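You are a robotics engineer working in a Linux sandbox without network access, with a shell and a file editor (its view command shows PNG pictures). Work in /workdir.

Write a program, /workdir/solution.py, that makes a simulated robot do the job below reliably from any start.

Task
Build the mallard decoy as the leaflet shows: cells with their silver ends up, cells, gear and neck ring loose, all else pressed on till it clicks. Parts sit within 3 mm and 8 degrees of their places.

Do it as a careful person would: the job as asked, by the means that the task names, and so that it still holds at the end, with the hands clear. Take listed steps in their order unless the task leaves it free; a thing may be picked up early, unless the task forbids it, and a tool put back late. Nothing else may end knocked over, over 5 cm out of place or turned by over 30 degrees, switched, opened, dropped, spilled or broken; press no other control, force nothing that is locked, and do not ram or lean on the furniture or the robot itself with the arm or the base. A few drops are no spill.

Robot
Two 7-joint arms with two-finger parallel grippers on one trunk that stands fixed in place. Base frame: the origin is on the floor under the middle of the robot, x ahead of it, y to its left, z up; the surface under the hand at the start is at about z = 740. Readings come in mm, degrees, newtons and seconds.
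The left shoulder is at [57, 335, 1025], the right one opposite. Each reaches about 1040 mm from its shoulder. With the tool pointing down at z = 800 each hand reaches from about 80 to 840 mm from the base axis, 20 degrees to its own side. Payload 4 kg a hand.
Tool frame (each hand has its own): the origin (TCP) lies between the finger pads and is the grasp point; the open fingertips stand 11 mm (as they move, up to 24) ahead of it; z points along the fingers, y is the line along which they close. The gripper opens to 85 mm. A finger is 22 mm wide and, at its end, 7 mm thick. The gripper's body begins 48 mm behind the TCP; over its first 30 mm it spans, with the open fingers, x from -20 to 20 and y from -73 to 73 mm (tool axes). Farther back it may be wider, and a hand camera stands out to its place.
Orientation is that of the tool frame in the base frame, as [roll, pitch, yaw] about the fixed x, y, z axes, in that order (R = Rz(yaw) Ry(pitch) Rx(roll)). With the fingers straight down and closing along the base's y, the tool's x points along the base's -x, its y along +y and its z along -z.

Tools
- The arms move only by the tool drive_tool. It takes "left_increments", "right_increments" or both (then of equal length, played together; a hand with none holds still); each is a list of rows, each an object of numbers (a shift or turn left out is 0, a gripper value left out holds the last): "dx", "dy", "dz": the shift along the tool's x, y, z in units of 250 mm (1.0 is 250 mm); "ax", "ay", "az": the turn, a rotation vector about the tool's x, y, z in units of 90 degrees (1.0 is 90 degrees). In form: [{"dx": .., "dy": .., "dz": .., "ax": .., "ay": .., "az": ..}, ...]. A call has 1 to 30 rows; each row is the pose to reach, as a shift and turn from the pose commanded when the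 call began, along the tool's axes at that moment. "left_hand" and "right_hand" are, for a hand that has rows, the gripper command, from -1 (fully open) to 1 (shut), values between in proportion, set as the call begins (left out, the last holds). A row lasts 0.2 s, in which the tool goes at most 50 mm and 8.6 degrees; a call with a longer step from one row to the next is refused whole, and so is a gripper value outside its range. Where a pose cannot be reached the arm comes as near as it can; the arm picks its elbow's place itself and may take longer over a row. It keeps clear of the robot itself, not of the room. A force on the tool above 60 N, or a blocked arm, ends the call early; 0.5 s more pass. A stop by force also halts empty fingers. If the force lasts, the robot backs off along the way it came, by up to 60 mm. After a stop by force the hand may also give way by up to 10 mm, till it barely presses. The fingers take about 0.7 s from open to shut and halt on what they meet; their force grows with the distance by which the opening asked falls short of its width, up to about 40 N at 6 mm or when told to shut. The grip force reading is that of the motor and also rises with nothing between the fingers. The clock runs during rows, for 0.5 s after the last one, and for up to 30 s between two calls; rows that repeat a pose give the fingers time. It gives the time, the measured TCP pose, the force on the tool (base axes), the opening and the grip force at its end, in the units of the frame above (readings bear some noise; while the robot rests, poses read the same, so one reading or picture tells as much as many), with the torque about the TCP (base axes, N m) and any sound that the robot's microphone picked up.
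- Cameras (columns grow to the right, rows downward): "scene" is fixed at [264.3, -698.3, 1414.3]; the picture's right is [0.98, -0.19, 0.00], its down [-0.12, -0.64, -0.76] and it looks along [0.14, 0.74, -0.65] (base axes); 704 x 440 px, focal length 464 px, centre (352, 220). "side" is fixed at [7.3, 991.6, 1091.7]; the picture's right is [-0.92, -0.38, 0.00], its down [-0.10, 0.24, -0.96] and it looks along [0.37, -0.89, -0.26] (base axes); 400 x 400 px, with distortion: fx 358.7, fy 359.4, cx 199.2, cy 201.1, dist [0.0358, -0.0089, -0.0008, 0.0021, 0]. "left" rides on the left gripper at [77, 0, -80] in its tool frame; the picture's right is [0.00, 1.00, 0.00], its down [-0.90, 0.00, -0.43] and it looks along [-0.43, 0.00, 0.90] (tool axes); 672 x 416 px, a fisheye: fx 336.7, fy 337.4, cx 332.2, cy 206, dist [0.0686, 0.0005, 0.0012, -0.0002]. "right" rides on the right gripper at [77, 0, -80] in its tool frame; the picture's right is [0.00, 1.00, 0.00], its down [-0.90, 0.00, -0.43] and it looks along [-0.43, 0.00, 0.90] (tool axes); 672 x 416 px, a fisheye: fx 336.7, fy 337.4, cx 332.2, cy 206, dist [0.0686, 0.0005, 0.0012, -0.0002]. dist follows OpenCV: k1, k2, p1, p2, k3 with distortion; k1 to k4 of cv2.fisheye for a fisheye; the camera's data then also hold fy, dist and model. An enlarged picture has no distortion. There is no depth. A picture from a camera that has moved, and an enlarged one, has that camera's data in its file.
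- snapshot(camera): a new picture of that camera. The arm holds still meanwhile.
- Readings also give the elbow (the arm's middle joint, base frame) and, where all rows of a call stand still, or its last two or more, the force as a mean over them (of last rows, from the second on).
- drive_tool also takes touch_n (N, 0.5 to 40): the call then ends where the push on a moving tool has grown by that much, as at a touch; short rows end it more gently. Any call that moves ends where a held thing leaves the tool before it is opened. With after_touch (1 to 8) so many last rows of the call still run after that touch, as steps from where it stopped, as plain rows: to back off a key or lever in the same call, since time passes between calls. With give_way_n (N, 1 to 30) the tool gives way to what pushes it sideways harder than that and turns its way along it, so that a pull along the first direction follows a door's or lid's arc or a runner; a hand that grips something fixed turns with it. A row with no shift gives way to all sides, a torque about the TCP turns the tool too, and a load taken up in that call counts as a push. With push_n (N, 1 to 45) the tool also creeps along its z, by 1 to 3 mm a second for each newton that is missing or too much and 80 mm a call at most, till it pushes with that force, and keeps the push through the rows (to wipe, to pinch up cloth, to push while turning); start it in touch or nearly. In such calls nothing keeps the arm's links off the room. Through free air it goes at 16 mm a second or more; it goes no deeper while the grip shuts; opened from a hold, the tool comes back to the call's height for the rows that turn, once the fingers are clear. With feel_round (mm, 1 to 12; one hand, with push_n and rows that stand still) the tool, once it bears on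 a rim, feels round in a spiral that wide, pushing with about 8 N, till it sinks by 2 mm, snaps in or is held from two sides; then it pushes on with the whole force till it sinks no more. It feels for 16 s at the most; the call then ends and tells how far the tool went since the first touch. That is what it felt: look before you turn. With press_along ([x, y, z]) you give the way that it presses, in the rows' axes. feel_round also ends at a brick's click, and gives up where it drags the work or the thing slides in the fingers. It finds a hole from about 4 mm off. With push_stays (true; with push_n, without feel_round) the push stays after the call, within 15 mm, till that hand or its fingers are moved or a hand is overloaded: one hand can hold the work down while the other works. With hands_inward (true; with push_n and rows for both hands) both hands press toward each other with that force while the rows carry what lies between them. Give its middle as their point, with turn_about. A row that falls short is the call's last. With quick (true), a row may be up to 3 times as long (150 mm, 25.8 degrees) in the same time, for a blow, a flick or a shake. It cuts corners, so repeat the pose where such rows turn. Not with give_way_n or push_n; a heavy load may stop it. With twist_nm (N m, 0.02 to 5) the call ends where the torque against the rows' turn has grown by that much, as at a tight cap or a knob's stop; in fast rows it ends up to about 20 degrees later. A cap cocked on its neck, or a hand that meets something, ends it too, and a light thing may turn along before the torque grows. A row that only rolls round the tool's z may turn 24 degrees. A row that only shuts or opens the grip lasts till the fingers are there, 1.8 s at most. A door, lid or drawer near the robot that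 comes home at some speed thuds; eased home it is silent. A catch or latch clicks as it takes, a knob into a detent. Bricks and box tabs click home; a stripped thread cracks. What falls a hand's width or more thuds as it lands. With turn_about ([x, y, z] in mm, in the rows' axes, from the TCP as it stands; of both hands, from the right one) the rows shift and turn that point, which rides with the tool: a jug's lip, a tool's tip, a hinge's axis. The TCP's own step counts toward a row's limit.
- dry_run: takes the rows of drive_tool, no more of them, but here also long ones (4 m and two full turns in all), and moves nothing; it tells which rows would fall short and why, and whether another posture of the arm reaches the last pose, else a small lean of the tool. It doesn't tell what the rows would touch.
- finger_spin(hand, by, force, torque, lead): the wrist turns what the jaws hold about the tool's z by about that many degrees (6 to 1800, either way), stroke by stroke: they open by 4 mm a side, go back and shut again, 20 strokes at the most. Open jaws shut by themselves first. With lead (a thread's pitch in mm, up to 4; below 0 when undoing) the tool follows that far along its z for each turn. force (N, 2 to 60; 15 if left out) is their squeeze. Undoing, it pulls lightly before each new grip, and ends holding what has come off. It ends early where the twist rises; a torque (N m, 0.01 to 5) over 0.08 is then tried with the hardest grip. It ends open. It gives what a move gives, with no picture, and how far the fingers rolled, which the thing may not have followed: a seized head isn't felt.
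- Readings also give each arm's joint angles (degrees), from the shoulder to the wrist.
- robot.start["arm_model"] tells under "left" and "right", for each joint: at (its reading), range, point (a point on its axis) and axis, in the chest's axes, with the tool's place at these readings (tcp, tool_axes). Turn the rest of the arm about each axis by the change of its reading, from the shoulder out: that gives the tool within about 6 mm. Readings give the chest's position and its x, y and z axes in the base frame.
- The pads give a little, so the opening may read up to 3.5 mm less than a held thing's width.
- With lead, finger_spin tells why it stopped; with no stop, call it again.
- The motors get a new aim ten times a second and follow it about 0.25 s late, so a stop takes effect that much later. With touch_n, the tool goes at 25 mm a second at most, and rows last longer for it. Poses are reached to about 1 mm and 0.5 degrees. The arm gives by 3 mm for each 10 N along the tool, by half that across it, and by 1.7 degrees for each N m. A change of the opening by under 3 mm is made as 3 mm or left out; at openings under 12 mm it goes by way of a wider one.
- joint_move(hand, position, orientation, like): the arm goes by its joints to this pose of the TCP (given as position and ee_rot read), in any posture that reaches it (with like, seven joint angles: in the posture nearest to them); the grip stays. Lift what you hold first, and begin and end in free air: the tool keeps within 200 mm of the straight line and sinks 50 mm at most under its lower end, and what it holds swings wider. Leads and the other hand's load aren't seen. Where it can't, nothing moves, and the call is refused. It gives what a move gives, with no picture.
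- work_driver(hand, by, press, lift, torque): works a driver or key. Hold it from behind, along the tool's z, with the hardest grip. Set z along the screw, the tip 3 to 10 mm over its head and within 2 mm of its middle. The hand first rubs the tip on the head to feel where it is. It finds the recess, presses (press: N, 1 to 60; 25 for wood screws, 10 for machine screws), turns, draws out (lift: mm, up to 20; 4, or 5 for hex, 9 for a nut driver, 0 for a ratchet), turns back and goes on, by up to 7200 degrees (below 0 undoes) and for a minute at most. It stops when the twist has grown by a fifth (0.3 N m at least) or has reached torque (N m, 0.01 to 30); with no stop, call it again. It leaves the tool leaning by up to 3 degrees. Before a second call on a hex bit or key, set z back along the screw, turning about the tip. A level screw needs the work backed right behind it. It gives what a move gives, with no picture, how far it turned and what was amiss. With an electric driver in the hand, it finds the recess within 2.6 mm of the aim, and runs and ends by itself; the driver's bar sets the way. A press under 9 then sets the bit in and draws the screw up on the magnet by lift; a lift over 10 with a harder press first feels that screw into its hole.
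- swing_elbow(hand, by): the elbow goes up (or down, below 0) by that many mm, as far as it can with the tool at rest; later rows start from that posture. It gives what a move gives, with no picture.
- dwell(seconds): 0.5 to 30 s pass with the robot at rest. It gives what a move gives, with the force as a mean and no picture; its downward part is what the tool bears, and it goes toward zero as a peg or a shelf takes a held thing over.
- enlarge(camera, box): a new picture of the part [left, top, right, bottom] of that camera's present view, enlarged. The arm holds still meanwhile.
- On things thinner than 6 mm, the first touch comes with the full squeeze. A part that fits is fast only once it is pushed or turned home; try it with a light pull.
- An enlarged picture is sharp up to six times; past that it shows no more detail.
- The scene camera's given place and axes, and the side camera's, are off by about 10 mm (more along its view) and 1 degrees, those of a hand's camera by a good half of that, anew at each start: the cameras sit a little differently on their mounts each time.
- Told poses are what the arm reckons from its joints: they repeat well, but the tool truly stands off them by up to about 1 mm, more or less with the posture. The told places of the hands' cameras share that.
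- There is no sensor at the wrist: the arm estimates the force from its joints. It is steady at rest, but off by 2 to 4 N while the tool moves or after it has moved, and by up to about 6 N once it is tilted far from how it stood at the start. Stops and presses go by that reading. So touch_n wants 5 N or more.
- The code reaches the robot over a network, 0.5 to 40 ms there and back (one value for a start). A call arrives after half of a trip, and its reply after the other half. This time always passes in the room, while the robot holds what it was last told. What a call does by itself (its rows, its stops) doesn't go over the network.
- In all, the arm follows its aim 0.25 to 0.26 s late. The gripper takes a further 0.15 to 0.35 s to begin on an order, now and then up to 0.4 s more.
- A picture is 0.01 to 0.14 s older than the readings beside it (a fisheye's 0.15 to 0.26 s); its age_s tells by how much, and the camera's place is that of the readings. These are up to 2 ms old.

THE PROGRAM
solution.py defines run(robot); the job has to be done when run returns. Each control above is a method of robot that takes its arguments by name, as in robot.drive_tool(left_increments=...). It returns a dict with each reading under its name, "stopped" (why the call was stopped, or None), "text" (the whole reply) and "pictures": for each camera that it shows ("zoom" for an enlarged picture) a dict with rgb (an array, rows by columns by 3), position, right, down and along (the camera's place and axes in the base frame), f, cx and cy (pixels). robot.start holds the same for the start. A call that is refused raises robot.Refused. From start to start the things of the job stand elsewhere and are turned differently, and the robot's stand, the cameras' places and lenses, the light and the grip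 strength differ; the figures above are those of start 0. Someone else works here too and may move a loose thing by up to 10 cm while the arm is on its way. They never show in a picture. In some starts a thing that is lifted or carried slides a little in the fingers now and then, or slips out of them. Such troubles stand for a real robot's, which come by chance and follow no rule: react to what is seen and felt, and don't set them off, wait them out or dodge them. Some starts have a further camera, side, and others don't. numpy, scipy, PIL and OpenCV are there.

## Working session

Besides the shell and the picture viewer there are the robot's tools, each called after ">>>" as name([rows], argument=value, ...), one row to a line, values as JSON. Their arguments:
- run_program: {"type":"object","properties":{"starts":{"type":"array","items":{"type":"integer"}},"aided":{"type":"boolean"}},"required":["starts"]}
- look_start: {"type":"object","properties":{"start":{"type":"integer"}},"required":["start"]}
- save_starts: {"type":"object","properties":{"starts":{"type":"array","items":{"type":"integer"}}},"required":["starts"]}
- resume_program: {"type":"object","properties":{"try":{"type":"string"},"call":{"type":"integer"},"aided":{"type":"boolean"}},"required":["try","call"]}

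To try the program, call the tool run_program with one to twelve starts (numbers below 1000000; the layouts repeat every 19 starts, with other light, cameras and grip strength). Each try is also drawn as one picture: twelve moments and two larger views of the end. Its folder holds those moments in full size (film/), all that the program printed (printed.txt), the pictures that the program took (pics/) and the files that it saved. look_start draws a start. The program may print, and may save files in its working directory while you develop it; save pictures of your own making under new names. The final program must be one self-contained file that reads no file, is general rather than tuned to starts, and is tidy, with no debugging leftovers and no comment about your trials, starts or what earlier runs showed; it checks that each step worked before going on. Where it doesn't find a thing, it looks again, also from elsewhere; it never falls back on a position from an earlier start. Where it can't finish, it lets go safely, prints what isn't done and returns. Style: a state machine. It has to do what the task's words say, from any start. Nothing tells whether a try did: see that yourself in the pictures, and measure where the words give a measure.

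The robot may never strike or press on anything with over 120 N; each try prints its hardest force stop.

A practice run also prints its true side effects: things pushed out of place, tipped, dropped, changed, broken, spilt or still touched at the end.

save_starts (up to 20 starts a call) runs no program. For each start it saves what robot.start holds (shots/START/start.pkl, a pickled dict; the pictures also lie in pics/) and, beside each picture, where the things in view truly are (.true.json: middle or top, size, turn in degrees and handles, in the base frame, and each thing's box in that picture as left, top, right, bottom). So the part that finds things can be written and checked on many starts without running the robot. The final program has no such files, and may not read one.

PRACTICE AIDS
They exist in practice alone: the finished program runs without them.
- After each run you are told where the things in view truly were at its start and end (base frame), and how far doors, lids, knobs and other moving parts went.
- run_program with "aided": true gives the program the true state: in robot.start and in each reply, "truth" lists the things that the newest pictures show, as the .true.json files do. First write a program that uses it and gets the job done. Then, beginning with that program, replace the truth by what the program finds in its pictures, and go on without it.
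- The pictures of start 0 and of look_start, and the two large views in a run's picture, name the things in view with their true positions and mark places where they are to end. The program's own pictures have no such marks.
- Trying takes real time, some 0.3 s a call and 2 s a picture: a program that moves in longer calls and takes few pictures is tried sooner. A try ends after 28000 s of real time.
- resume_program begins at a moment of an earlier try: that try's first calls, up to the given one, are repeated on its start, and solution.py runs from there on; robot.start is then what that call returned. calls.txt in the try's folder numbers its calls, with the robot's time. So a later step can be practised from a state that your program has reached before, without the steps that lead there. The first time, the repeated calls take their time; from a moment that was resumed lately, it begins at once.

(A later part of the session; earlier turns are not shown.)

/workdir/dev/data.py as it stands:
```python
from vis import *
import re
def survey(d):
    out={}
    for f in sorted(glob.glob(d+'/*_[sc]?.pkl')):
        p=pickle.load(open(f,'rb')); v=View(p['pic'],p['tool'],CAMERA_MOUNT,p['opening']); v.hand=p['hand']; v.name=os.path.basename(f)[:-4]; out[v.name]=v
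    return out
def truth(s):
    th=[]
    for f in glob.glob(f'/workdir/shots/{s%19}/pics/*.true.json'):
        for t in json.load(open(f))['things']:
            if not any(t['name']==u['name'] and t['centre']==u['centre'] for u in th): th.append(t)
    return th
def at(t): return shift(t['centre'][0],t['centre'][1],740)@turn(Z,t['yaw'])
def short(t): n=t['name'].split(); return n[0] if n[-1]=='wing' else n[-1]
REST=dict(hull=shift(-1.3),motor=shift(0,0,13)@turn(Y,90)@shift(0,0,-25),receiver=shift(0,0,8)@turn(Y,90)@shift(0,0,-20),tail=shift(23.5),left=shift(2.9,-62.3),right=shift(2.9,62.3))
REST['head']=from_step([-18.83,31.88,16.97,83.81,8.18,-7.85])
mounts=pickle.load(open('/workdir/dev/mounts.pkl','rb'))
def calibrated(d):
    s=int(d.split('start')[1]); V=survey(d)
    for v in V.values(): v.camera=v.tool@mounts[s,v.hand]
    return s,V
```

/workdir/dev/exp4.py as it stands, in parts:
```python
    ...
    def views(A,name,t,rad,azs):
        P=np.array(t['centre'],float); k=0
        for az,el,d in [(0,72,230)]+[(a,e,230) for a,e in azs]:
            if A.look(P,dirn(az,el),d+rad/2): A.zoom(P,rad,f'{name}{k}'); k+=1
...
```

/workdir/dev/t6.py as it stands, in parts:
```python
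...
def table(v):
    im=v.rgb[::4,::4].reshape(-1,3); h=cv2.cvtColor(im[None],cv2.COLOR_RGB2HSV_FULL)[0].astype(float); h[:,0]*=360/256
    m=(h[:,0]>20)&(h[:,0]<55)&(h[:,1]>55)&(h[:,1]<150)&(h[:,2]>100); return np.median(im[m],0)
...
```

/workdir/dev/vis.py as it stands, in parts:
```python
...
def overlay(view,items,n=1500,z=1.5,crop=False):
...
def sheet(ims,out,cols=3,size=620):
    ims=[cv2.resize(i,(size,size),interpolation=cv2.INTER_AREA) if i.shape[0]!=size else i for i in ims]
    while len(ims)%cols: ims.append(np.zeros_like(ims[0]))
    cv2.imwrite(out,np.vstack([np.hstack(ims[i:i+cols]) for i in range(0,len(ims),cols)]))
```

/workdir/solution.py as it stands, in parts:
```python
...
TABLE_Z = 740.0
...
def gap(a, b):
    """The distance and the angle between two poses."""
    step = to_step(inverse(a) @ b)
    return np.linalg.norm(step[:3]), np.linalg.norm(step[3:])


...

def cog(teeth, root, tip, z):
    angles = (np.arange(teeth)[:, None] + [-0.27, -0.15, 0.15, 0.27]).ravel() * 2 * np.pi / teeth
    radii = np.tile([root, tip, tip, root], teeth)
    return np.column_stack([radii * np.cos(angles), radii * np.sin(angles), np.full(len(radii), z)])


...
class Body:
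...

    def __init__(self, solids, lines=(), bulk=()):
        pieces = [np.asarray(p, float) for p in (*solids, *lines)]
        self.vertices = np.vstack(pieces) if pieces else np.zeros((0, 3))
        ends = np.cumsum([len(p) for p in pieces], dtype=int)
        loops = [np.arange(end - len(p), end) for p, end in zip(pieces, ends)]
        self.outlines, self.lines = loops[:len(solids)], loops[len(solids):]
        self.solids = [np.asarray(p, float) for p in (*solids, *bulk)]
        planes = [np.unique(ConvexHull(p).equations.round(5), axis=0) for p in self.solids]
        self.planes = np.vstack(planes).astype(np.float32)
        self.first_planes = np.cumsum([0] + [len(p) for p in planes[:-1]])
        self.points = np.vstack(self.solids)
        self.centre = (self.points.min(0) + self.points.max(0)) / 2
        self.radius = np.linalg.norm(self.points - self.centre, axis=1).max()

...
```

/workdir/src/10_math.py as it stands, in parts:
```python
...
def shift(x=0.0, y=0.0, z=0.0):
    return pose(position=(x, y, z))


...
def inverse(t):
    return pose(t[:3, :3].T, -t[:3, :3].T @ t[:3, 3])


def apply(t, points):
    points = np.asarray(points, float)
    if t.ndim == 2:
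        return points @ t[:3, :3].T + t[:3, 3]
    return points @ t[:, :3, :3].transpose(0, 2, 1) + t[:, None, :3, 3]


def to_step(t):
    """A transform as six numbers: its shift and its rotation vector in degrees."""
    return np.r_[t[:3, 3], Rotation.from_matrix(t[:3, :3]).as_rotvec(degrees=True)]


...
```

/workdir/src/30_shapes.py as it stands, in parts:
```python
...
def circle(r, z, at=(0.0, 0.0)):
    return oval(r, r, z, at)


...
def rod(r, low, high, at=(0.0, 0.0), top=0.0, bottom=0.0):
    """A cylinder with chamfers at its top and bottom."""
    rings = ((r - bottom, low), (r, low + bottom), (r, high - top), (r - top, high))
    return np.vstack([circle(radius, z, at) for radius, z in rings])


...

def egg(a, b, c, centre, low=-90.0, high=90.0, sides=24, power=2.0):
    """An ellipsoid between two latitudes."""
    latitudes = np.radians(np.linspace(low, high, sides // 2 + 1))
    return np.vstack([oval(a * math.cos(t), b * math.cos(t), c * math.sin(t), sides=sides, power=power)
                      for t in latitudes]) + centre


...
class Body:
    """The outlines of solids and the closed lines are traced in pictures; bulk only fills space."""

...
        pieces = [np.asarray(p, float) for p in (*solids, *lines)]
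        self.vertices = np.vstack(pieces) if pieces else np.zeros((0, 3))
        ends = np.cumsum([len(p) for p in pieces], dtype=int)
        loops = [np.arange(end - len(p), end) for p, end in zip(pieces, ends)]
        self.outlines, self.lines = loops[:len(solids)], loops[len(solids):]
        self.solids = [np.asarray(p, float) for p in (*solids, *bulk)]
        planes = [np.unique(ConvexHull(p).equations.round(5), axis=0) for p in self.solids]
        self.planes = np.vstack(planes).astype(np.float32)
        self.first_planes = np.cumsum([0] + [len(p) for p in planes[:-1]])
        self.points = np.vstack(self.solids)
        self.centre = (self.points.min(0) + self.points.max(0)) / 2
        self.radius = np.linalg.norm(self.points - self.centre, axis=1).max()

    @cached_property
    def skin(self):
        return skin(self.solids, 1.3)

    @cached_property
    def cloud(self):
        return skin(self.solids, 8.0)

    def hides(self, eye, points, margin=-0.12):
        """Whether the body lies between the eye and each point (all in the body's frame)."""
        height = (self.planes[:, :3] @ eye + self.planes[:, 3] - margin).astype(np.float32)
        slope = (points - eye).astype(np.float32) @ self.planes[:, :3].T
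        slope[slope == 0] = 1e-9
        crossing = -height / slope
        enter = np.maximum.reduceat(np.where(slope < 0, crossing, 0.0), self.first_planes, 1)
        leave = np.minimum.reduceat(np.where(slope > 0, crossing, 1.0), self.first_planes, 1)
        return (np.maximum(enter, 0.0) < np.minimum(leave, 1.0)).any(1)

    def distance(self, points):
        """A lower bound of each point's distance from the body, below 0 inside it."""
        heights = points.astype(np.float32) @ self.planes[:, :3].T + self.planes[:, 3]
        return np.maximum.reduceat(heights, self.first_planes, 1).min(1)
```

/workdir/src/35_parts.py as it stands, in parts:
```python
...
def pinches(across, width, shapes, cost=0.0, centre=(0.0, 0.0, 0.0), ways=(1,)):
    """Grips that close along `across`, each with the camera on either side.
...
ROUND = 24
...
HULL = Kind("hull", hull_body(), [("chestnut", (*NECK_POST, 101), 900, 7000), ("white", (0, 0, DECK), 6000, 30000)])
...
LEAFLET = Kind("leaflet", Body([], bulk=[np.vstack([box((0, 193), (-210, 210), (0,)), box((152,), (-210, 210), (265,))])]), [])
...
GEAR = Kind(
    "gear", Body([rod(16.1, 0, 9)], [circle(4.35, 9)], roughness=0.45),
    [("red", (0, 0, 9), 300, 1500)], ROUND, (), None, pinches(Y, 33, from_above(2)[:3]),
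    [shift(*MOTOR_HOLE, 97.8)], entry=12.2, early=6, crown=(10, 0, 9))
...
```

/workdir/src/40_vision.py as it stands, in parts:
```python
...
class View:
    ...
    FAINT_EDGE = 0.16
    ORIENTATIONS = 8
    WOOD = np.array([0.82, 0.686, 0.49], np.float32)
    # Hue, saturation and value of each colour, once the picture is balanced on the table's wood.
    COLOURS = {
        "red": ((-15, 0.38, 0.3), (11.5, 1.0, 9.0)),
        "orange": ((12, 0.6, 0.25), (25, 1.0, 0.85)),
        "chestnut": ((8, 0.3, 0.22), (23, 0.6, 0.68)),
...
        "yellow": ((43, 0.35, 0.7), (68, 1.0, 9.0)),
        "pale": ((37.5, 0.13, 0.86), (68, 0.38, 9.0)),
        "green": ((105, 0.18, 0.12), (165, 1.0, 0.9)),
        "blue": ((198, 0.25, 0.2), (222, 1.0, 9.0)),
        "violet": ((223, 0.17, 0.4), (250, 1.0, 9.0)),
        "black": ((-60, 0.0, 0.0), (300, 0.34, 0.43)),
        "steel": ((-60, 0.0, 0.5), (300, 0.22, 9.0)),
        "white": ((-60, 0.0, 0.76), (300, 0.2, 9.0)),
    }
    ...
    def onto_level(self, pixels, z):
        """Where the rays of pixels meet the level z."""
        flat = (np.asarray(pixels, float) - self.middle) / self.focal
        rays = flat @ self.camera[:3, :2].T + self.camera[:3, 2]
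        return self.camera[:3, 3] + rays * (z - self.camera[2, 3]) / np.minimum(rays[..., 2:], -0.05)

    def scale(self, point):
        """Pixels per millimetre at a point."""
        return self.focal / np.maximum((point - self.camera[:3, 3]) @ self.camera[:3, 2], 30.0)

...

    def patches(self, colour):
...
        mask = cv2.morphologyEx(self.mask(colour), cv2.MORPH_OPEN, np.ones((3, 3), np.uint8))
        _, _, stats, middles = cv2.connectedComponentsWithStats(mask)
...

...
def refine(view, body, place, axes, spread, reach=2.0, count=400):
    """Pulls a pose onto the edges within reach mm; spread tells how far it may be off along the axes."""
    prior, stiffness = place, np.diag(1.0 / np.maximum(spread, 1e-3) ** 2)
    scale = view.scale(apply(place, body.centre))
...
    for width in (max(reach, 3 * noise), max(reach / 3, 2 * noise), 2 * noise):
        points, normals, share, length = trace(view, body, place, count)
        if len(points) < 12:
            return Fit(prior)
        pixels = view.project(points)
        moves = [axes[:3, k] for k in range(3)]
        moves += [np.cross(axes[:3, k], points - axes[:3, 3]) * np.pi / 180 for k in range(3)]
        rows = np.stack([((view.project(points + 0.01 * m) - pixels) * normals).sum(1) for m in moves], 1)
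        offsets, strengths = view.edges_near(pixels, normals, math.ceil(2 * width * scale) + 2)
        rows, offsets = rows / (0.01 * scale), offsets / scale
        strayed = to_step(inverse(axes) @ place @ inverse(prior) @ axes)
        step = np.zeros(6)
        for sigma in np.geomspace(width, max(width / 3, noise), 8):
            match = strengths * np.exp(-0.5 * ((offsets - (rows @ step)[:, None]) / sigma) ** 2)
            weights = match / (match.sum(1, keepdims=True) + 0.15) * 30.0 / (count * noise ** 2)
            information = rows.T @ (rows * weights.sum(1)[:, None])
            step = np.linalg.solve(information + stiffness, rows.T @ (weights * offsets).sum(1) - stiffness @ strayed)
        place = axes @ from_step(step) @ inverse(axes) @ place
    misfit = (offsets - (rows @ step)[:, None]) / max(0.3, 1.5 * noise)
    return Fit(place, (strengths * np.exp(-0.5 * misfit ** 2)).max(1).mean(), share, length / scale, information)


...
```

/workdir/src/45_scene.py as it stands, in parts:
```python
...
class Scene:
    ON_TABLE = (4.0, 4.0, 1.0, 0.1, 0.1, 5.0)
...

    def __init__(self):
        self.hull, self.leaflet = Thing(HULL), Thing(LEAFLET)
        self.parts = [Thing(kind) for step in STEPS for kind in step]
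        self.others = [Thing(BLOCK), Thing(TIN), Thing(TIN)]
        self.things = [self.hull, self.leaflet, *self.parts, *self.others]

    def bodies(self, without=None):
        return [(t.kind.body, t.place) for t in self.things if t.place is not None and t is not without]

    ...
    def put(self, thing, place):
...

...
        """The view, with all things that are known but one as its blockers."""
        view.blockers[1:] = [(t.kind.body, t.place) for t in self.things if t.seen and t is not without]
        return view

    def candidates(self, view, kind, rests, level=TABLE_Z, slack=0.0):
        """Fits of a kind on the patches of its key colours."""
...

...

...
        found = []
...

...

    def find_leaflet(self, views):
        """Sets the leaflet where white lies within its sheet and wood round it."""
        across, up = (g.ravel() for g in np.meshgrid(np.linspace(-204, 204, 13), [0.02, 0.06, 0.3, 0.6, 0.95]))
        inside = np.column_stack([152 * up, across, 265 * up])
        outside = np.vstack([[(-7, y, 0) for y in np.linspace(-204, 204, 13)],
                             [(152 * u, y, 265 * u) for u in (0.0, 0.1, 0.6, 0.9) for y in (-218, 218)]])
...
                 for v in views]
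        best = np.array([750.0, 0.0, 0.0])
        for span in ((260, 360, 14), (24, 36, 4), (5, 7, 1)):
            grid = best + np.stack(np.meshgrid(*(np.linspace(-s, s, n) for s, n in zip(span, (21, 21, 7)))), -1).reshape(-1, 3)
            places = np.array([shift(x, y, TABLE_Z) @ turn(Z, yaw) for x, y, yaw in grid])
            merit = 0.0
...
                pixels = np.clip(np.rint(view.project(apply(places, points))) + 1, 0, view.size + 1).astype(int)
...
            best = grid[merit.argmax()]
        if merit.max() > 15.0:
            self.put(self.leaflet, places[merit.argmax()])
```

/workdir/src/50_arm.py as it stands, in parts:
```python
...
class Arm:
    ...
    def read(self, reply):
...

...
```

View /workdir/view/a.png

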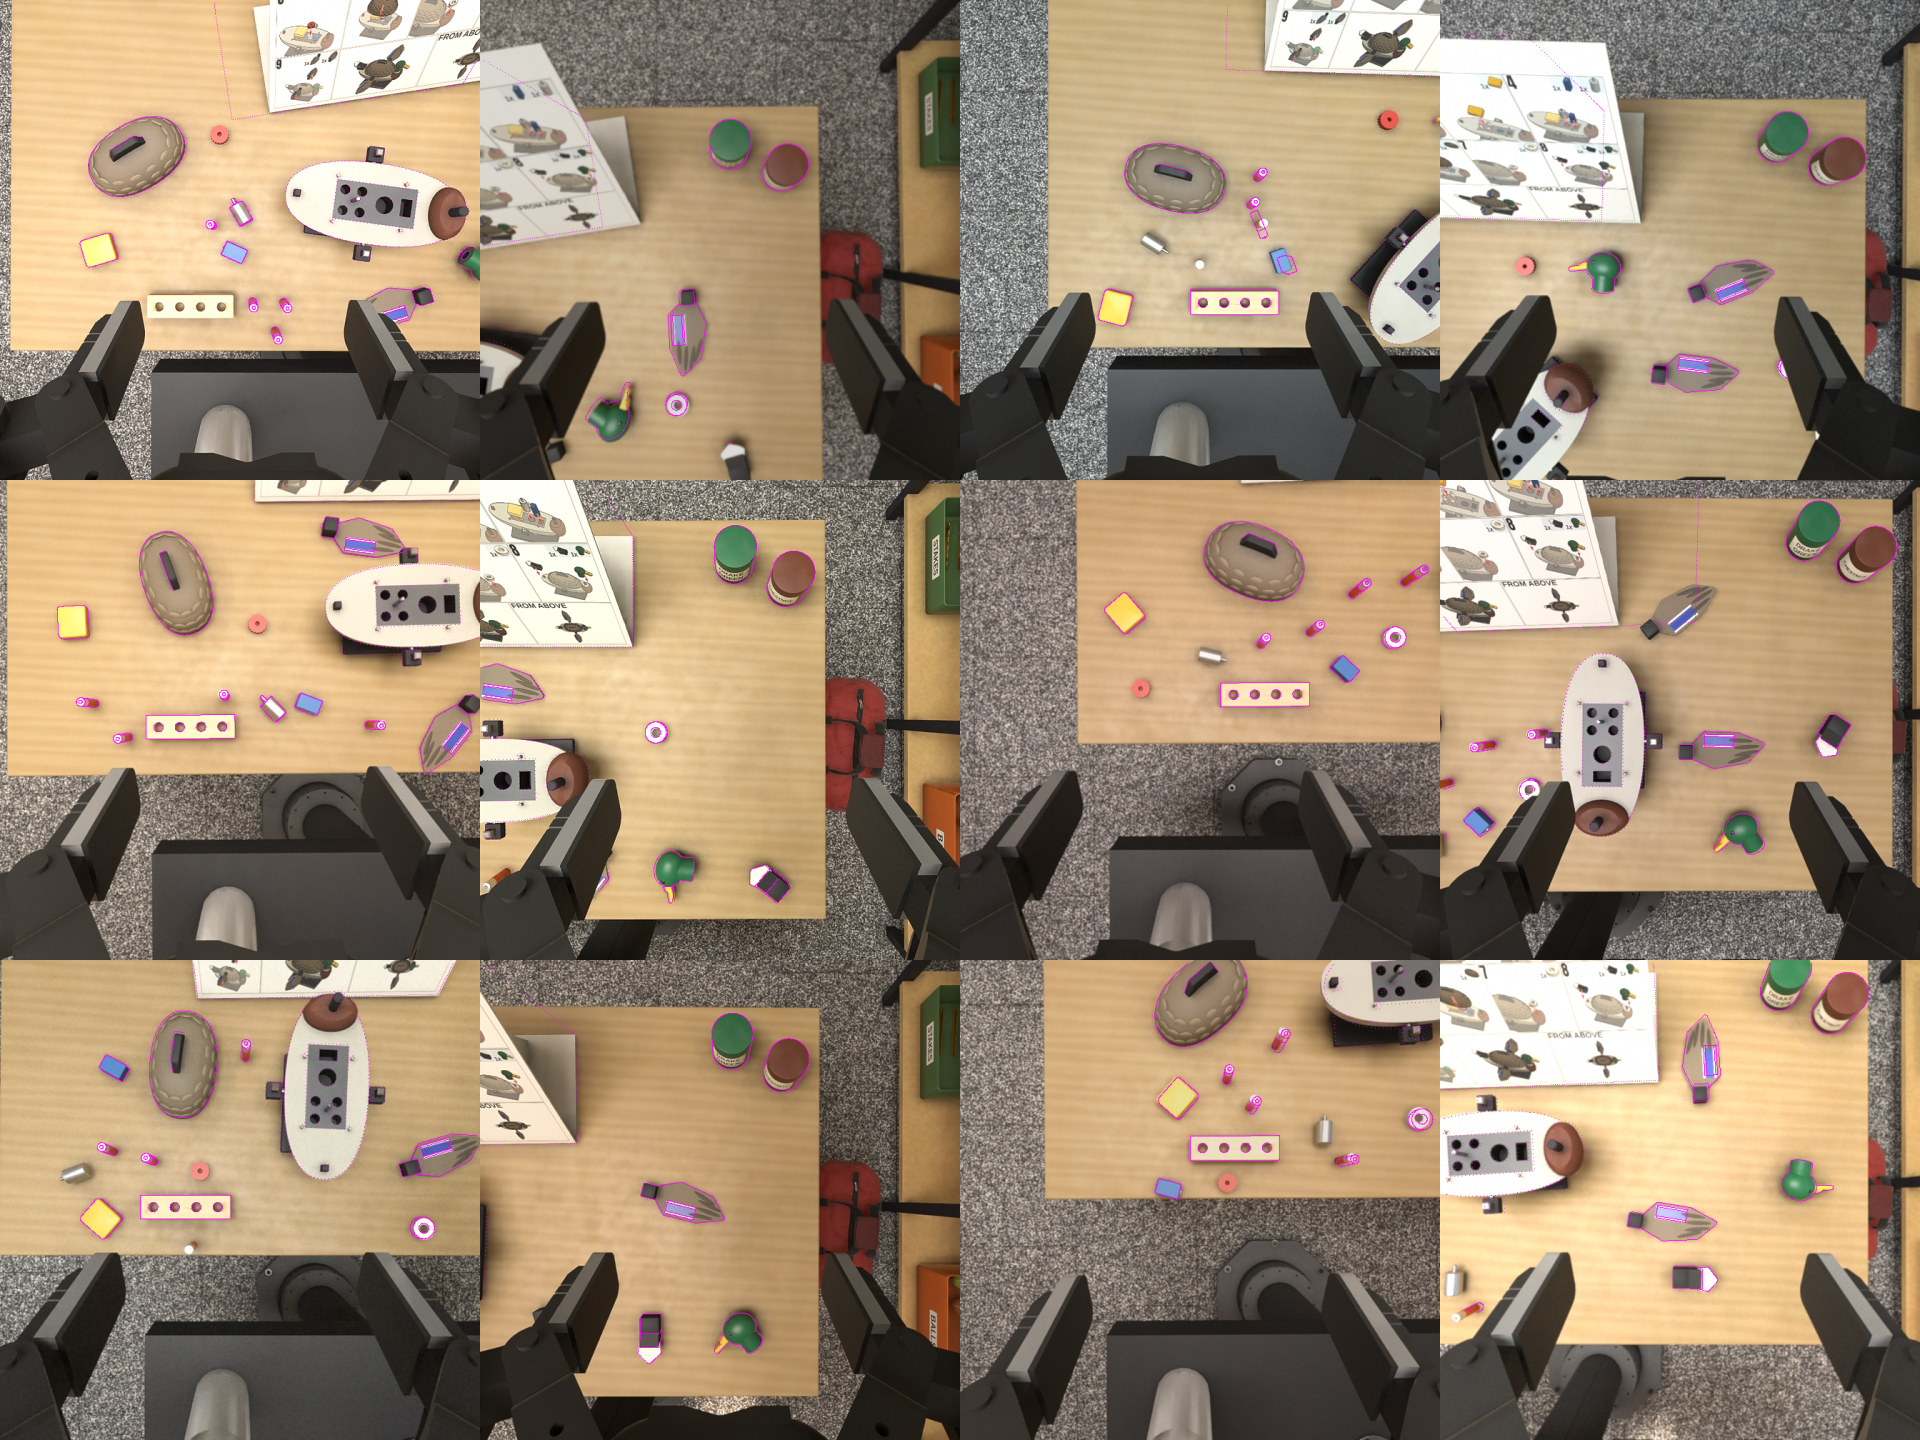

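```bash
cd /workdir
python3 - <<'E'
s=open('src/30_shapes.py').read()
a=s.index('def cog('); b=s.index('def egg(')
s=s[:a]+s[b:]
s=s.replace("def __init__(self, solids, lines=(), bulk=()):\n","def __init__(self, solids, lines=(), bulk=(), roughness=0.12):\n        self.roughness = roughness\n")
open('src/30_shapes.py','w').write(s)
s=open('src/35_parts.py').read()
s=s.replace('''Body([], [cog(20, 15.4, 16.55, 9), circle(4.35, 9)], [rod(15.1, 0, 9)]),
    [("red", (0, 0, 9), 300, 1500)], 20, (), None, pinches(Y, 32,''','''Body([rod(16.1, 0, 9)], [circle(4.35, 9)], roughness=0.45),
    [("red", (0, 0, 9), 300, 1500)], ROUND, (), None, pinches(Y, 33,''')
open('src/35_parts.py','w').write(s)
s=open('src/40_vision.py').read()
s=s.replace("noise = max(0.12, 0.9 / scale)","noise = max(body.roughness, 0.9 / scale)")
s=s.replace('''        "yellow": (''','''        "wood": ((28, 0.3, 0.5), (41, 0.55, 1.05)),
        "yellow": (''')
s=s.replace('''    def patches(self, colour):
        """The middle and the area, in pixels, of each patch of a colour."""
        mask = cv2.morphologyEx(self.mask(colour), cv2.MORPH_OPEN, np.ones((3, 3), np.uint8))
        _, _, stats, middles = cv2.connectedComponentsWithStats(mask)
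        return middles[1:], stats[1:, cv2.CC_STAT_AREA]
''','''    @cached_property
    def over_table(self):
        """The pixels within the outline of the broad stretches of wood."""
        wood = cv2.morphologyEx(cv2.inRange(self.hsv, *self.COLOURS["wood"]), cv2.MORPH_OPEN, np.ones((9, 9), np.uint8))
        _, labels, stats, _ = cv2.connectedComponentsWithStats(wood)
        areas = stats[:, cv2.CC_STAT_AREA] * (np.arange(len(stats)) > 0)
        broad = cv2.findNonZero((areas > 0.2 * areas.max())[labels].astype(np.uint8))
        if broad is None or self.scale(self.onto_level(self.size / 2, TABLE_Z)) > 1.8:
            return np.ones(wood.shape, bool)
        return cv2.fillConvexPoly(np.zeros_like(wood), cv2.convexHull(broad), 1) > 0

    def patches(self, colour):
        """The middle and the area, in pixels, of each patch of a colour on the table."""
        mask = cv2.morphologyEx(self.mask(colour), cv2.MORPH_OPEN, np.ones((3, 3), np.uint8))
        _, _, stats, middles = cv2.connectedComponentsWithStats(mask)
        middles, areas = middles[1:], stats[1:, cv2.CC_STAT_AREA]
        on_table = self.over_table[middles[:, 1].astype(int), middles[:, 0].astype(int)]
        return middles[on_table], areas[on_table]
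''')
open('src/40_vision.py','w').write(s)
s=open('src/45_scene.py').read()
a=s.index('    def detect('); b=s.index('    def find_leaflet')
s=s[:a]+'''    def settle(self, view, kind, place, reach=3.0):
        """The fit near a pose on the table."""
        return refine(view, kind.body, place, shift(*apply(place, kind.body.centre)), self.ON_TABLE, reach)

    def detect(self, views, kind, slack=0.0):
        """Finds the missing things of a kind where the views together speak most for them."""
        missing = [t for t in self.things if t.kind is kind and not t.seen and not t.held]
        found = []
        for view in views if missing else ():
            for fit in self.candidates(self.screen(view), kind, kind.rests, slack=slack):
                if fit.support > self.FOUND and fit.share > 0.55:
                    others = [self.settle(self.screen(v), kind, fit.place, 4.0) for v in views if v is not view]
                    found.append((fit.evidence + sum(f.evidence for f in others), fit))
        for evidence, fit in sorted(found, key=lambda f: -f[0]):
            if missing and evidence > 0.0 and not self.taken(apply(fit.place, kind.body.centre)):
                thing = min(missing, key=lambda t: 1e3 if t.place is None else gap(t.place, fit.place)[0])
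                missing.remove(thing)
                self.put(thing, fit.place)
                thing.dbg = (fit, evidence)

    def taken(self, point):
        """Whether a thing that is known stands at a point."""
        return any(t.kind.body.distance(apply(inverse(t.place), point)[None])[0] < 5.0 for t in self.things if t.seen)

'''+s[b:]
s=s.replace("def screen(self, view, without):","def screen(self, view, without=None):")
s=s.replace("FOUND, KEPT = 0.62, 0.5","FOUND, KEPT = 0.55, 0.45")
a=s.index('        points, signs = np.vstack'); b=s.index('        best = np.array([750')
s=s[:a]+'''        points, within = np.vstack([inside, outside]), np.arange(len(inside) + len(outside)) < len(inside)
        masks = [[np.pad(cv2.blur(self.screen(v, self.leaflet).mask(colour), (5, 5)) / 255.0, 1) for colour in ("white", "wood")]
                 for v in views]
'''+s[b:]
s=s.replace('''            for view, mask in zip(views, masks):''','''            for view, (white, wood) in zip(views, masks):''')
s=s.replace('''                merit = merit + mask[pixels[..., 1], pixels[..., 0]] @ signs''','''                cells = pixels[..., 1], pixels[..., 0]
                merit = merit + white[cells] @ np.where(within, 0.5, -1.0) + wood[cells] @ np.where(within, -3.0, 0.5)''')
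s=s.replace("where its sheet covers the most white, and none lies round it","where white lies within its sheet and wood round it")
open('src/45_scene.py','w').write(s)
E
cat > dev/t8.py <<'E'
from data import *
ims=[]
for d in sorted(glob.glob(sys.argv[1]+'_start*')):
    s,V=calibrated(d); sc=Scene(); t0=time.time(); th=truth(s); views=list(V.values())
    sc.detect(views[2:3],HULL)
    sc.find_leaflet(views); print(s,'leaflet',to_step(sc.leaflet.place)[[0,1,5]],round(time.time()-t0,1))
    order=sorted(sc.parts+sc.others,key=lambda t:-t.kind.body.radius); out=[]
    for t in order: sc.detect(views,t.kind)
    for t in order:
        if not t.seen: out.append(t.kind.name+' MISSING'); continue
        c=apply(t.place,t.kind.body.centre); n=t.kind.name.split(); n=n[0] if n[-1]=='wing' else n[-1]
        e=min([np.linalg.norm(apply(at(u)@REST.get(n,np.eye(4)),t.kind.body.centre)-c) for u in th if short(u)==n]+[99])
        out.append('%s %.0f %.2f %.0f'%(n,e,t.dbg[0].support,t.dbg[1]))
    print('  ','; '.join(out),round(time.time()-t0,1))
    for n in('left_s0','right_s1'):
        v=V[n]; v.blockers[1:]=[]; ims.append(overlay(v,[(b if b is not LEAFLET.body else Body(b.solids),p) for b,p in sc.bodies()],z=1,n=600))
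sheet(ims,'view/a.png',4,480)
E
python3 dev/t8.py runs/010
```

```text
0 leaflet [664.7   7.    9. ] 2.8
   back 2 0.89 398; drilled block MISSING; left 4 0.73 1342; right 3 0.69 479; head 1 0.79 702; tin 99 0.69 110; tin 99 0.74 109; tail 2 0.81 88; lid 2 0.80 73; motor 4 0.67 338; cell 1 0.84 401; cell 1 0.83 374; cell 2 0.67 306; cell 4 0.81 213; receiver 4 0.94 449; ring 3 0.89 237; gear 3 0.85 210 24.7
1 leaflet [688.8  -23.1   -0.33] 2.8
   back 1 0.89 496; block 99 0.70 584; left 1 0.73 1142; right 1 0.72 351; head 2 0.66 464; tin 99 0.83 162; tin 99 0.81 123; tail 2 0.90 117; lid 1 0.81 74; motor 0 0.57 47; cell 1 0.86 255; cell 0 0.89 205; cell 1 0.66 127; cell MISSING; receiver 3 0.95 445; ring 3 0.84 132; gear 3 0.80 494 18.3
11 leaflet [779.8   67.7    0.33] 2.6
   back 2 0.89 534; block 2 0.94 591; left 1 0.79 1610; right 1 0.74 1998; head 3 0.77 282; tin 99 0.82 99; tin 99 0.82 99; tail 2 0.90 241; lid 4 0.80 157; motor 1 0.68 235; cell 0 0.83 523; cell 2 0.68 82; cell 2 0.70 73; cell 2 0.72 49; receiver 2 0.94 448; ring 3 0.77 675; gear 2 0.77 360 28.4
2 leaflet [833.7   20.1   -4.33] 4.1
   back 1 0.86 490; block 1 0.87 510; left 1 0.73 1597; right 1 0.76 1160; head 2 0.83 530; tin 99 0.87 124; tin 99 0.82 112; tail 0 0.87 275; lid 1 0.72 152; motor 6 0.55 33; cell 1 0.76 542; cell 2 0.72 512; cell 1 0.85 187; cell 2 0.63 62; receiver 2 0.91 367; ring 1 0.85 1071; gear 2 0.81 103 32.1
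4 leaflet [751.9  163.4    1.33] 2.6
   back 2 0.90 1332; block 2 0.91 1138; left 1 0.75 1609; right 1 0.80 429; head 3 0.78 220; tin 99 0.81 97; tin 99 0.82 96; tail 2 0.86 245; lid 2 0.89 144; motor MISSING; cell 0 0.80 502; cell 1 0.87 177; cell 2 0.72 89; cell MISSING; receiver 1 0.84 214; ring 3 0.79 456; gear 1 0.78 299 20.0
6 leaflet [855.   -50.3    2.33] 2.6
   back 2 0.81 783; block 3 0.78 467; left 3 0.74 695; right 3 0.71 401; head 3 0.80 193; tin 99 0.77 98; tin 99 0.80 70; tail 1 0.89 246; lid 1 0.77 95; motor 2 0.60 129; cell 1 0.77 387; cell 2 0.85 179; cell 4 0.62 135; cell 4 0.70 80; receiver 2 0.87 113; ring 7 0.78 604; gear 4 0.87 104 14.8
```

```bash
cd /workdir && ls -la . src dev && wc -l src/*.py
```

```text
.:
total 80
drwxr-xr-x  9 agent agent  4096 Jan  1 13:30 .
drwxr-xr-x 22 root  root   4096 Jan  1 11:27 ..
drwxr-xr-x  2 agent agent  4096 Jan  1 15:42 dev
drwxr-xr-x  2 agent agent  4096 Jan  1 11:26 pics
drwxr-xr-x 16 agent agent  4096 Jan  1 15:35 runs
drwxr-xr-x 21 agent agent  4096 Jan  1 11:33 shots
-rw-r--r--  1 agent agent 37613 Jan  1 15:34 solution.py
drwxr-xr-x  2 agent agent  4096 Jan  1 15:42 src
drwxr-xr-x  3 agent agent  4096 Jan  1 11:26 start0
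drwxr-xr-x  3 agent agent  4096 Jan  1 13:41 view

dev:
total 244
drwxr-xr-x 2 agent agent 4096 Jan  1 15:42 .
drwxr-xr-x 9 agent agent 4096 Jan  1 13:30 ..
-rw-r--r-- 1 agent agent 1354 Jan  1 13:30 bp.py
-rw-r--r-- 1 agent agent 2866 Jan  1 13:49 bundle.py
-rw-r--r-- 1 agent agent  242 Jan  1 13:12 common.py
-rw-r--r-- 1 agent agent 1116 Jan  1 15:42 data.py
-rw-r--r-- 1 agent agent 1785 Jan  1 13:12 exp1.py
-rw-r--r-- 1 agent agent 1870 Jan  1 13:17 exp2.py
-rw-r--r-- 1 agent agent 2221 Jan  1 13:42 exp3.py
-rw-r--r-- 1 agent agent 1962 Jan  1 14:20 exp4.py
-rw-r--r-- 1 agent agent 1774 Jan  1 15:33 exp5.py
-rw-r--r-- 1 agent agent 3759 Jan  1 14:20 exp_lib.py
-rw-r--r-- 1 agent agent  513 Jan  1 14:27 fit2_back.pkl
-rw-r--r-- 1 agent agent  405 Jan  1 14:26 fit2_cell.pkl
-rw-r--r-- 1 agent agent  376 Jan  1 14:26 fit2_gear.pkl
-rw-r--r-- 1 agent agent  865 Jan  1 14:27 fit2_head.pkl
-rw-r--r-- 1 agent agent  887 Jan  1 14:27 fit2_left.pkl
-rw-r--r-- 1 agent agent  373 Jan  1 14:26 fit2_lid.pkl
-rw-r--r-- 1 agent agent  427 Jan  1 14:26 fit2_motor.pkl
-rw-r--r-- 1 agent agent  389 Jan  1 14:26 fit2_receiver.pkl
-rw-r--r-- 1 agent agent  379 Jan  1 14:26 fit2_ring.pkl
-rw-r--r-- 1 agent agent  696 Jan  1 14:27 fit2_tail.pkl
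-rw-r--r-- 1 agent agent  530 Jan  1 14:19 fit_back.pkl
-rw-r--r-- 1 agent agent  439 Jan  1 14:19 fit_cell.pkl
-rw-r--r-- 1 agent agent  393 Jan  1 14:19 fit_gear.pkl
-rw-r--r-- 1 agent agent  865 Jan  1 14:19 fit_head.pkl
-rw-r--r-- 1 agent agent 1704 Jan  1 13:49 fit_hull.py
-rw-r--r-- 1 agent agent  813 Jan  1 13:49 fit_hull2.py
-rw-r--r-- 1 agent agent  914 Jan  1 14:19 fit_left.pkl
-rw-r--r-- 1 agent agent  410 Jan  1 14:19 fit_lid.pkl
-rw-r--r-- 1 agent agent  461 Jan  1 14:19 fit_motor.pkl
-rw-r--r-- 1 agent agent 5204 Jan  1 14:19 fit_parts.py
-rw-r--r-- 1 agent agent 2342 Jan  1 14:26 fit_parts2.py
-rw-r--r-- 1 agent agent  433 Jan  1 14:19 fit_receiver.pkl
-rw-r--r-- 1 agent agent  389 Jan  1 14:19 fit_ring.pkl
-rw-r--r-- 1 agent agent  699 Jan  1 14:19 fit_tail.pkl
-rw-r--r-- 1 agent agent 1172 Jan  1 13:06 fk0.py
-rw-r--r-- 1 agent agent 1304 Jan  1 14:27 hand_ortho.py
-rw-r--r-- 1 agent agent 1628 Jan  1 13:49 hull.pkl
-rw-r--r-- 1 agent agent 1584 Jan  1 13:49 hull2.pkl
-rw-r--r-- 1 agent agent  676 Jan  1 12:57 layouts.py
-rw-r--r-- 1 agent agent 2994 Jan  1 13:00 lib0.py
-rw-r--r-- 1 agent agent  520 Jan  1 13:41 m2.py
-rw-r--r-- 1 agent agent  591 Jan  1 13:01 mont.py
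-rw-r--r-- 1 agent agent 2125 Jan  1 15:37 mounts.pkl
-rw-r--r-- 1 agent agent  196 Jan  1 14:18 mr.pkl
-rw-r--r-- 1 agent agent  196 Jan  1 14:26 mr2.pkl
-rw-r--r-- 1 agent agent 1458 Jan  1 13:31 ortho.py
-rw-r--r-- 1 agent agent  753 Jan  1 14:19 t1.py
-rw-r--r-- 1 agent agent  377 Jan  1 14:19 t2.py
-rw-r--r-- 1 agent agent 1160 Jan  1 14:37 t3.py
-rw-r--r-- 1 agent agent  911 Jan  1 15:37 t4.py
-rw-r--r-- 1 agent agent  379 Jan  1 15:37 t5.py
-rw-r--r-- 1 agent agent 2478 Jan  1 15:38 t6.py
-rw-r--r-- 1 agent agent  421 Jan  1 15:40 t7.py
-rw-r--r-- 1 agent agent 1072 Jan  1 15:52 t8.py
-rw-r--r-- 1 agent agent  885 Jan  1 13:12 t_kin.py
-rw-r--r-- 1 agent agent  510 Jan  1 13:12 t_mount.py
-rw-r--r-- 1 agent agent  786 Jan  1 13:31 t_mount2.py
-rw-r--r-- 1 agent agent 1366 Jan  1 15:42 vis.py

src:
total 76
drwxr-xr-x 2 agent agent  4096 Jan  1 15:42 .
drwxr-xr-x 9 agent agent  4096 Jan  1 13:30 ..
-rw-r--r-- 1 agent agent  2425 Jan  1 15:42 10_math.py
-rw-r--r-- 1 agent agent  5147 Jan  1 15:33 20_kin.py
-rw-r--r-- 1 agent agent  5681 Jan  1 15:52 30_shapes.py
-rw-r--r-- 1 agent agent  1824 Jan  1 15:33 32_hand.py
-rw-r--r-- 1 agent agent  9245 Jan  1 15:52 35_parts.py
-rw-r--r-- 1 agent agent 14006 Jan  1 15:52 40_vision.py
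-rw-r--r-- 1 agent agent  5646 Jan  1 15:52 45_scene.py
-rw-r--r-- 1 agent agent  8145 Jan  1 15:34 50_arm.py
   91 src/10_math.py
   94 src/20_kin.py
  123 src/30_shapes.py
   44 src/32_hand.py
  174 src/35_parts.py
  261 src/40_vision.py
  105 src/45_scene.py
  159 src/50_arm.py
 1051 total
```

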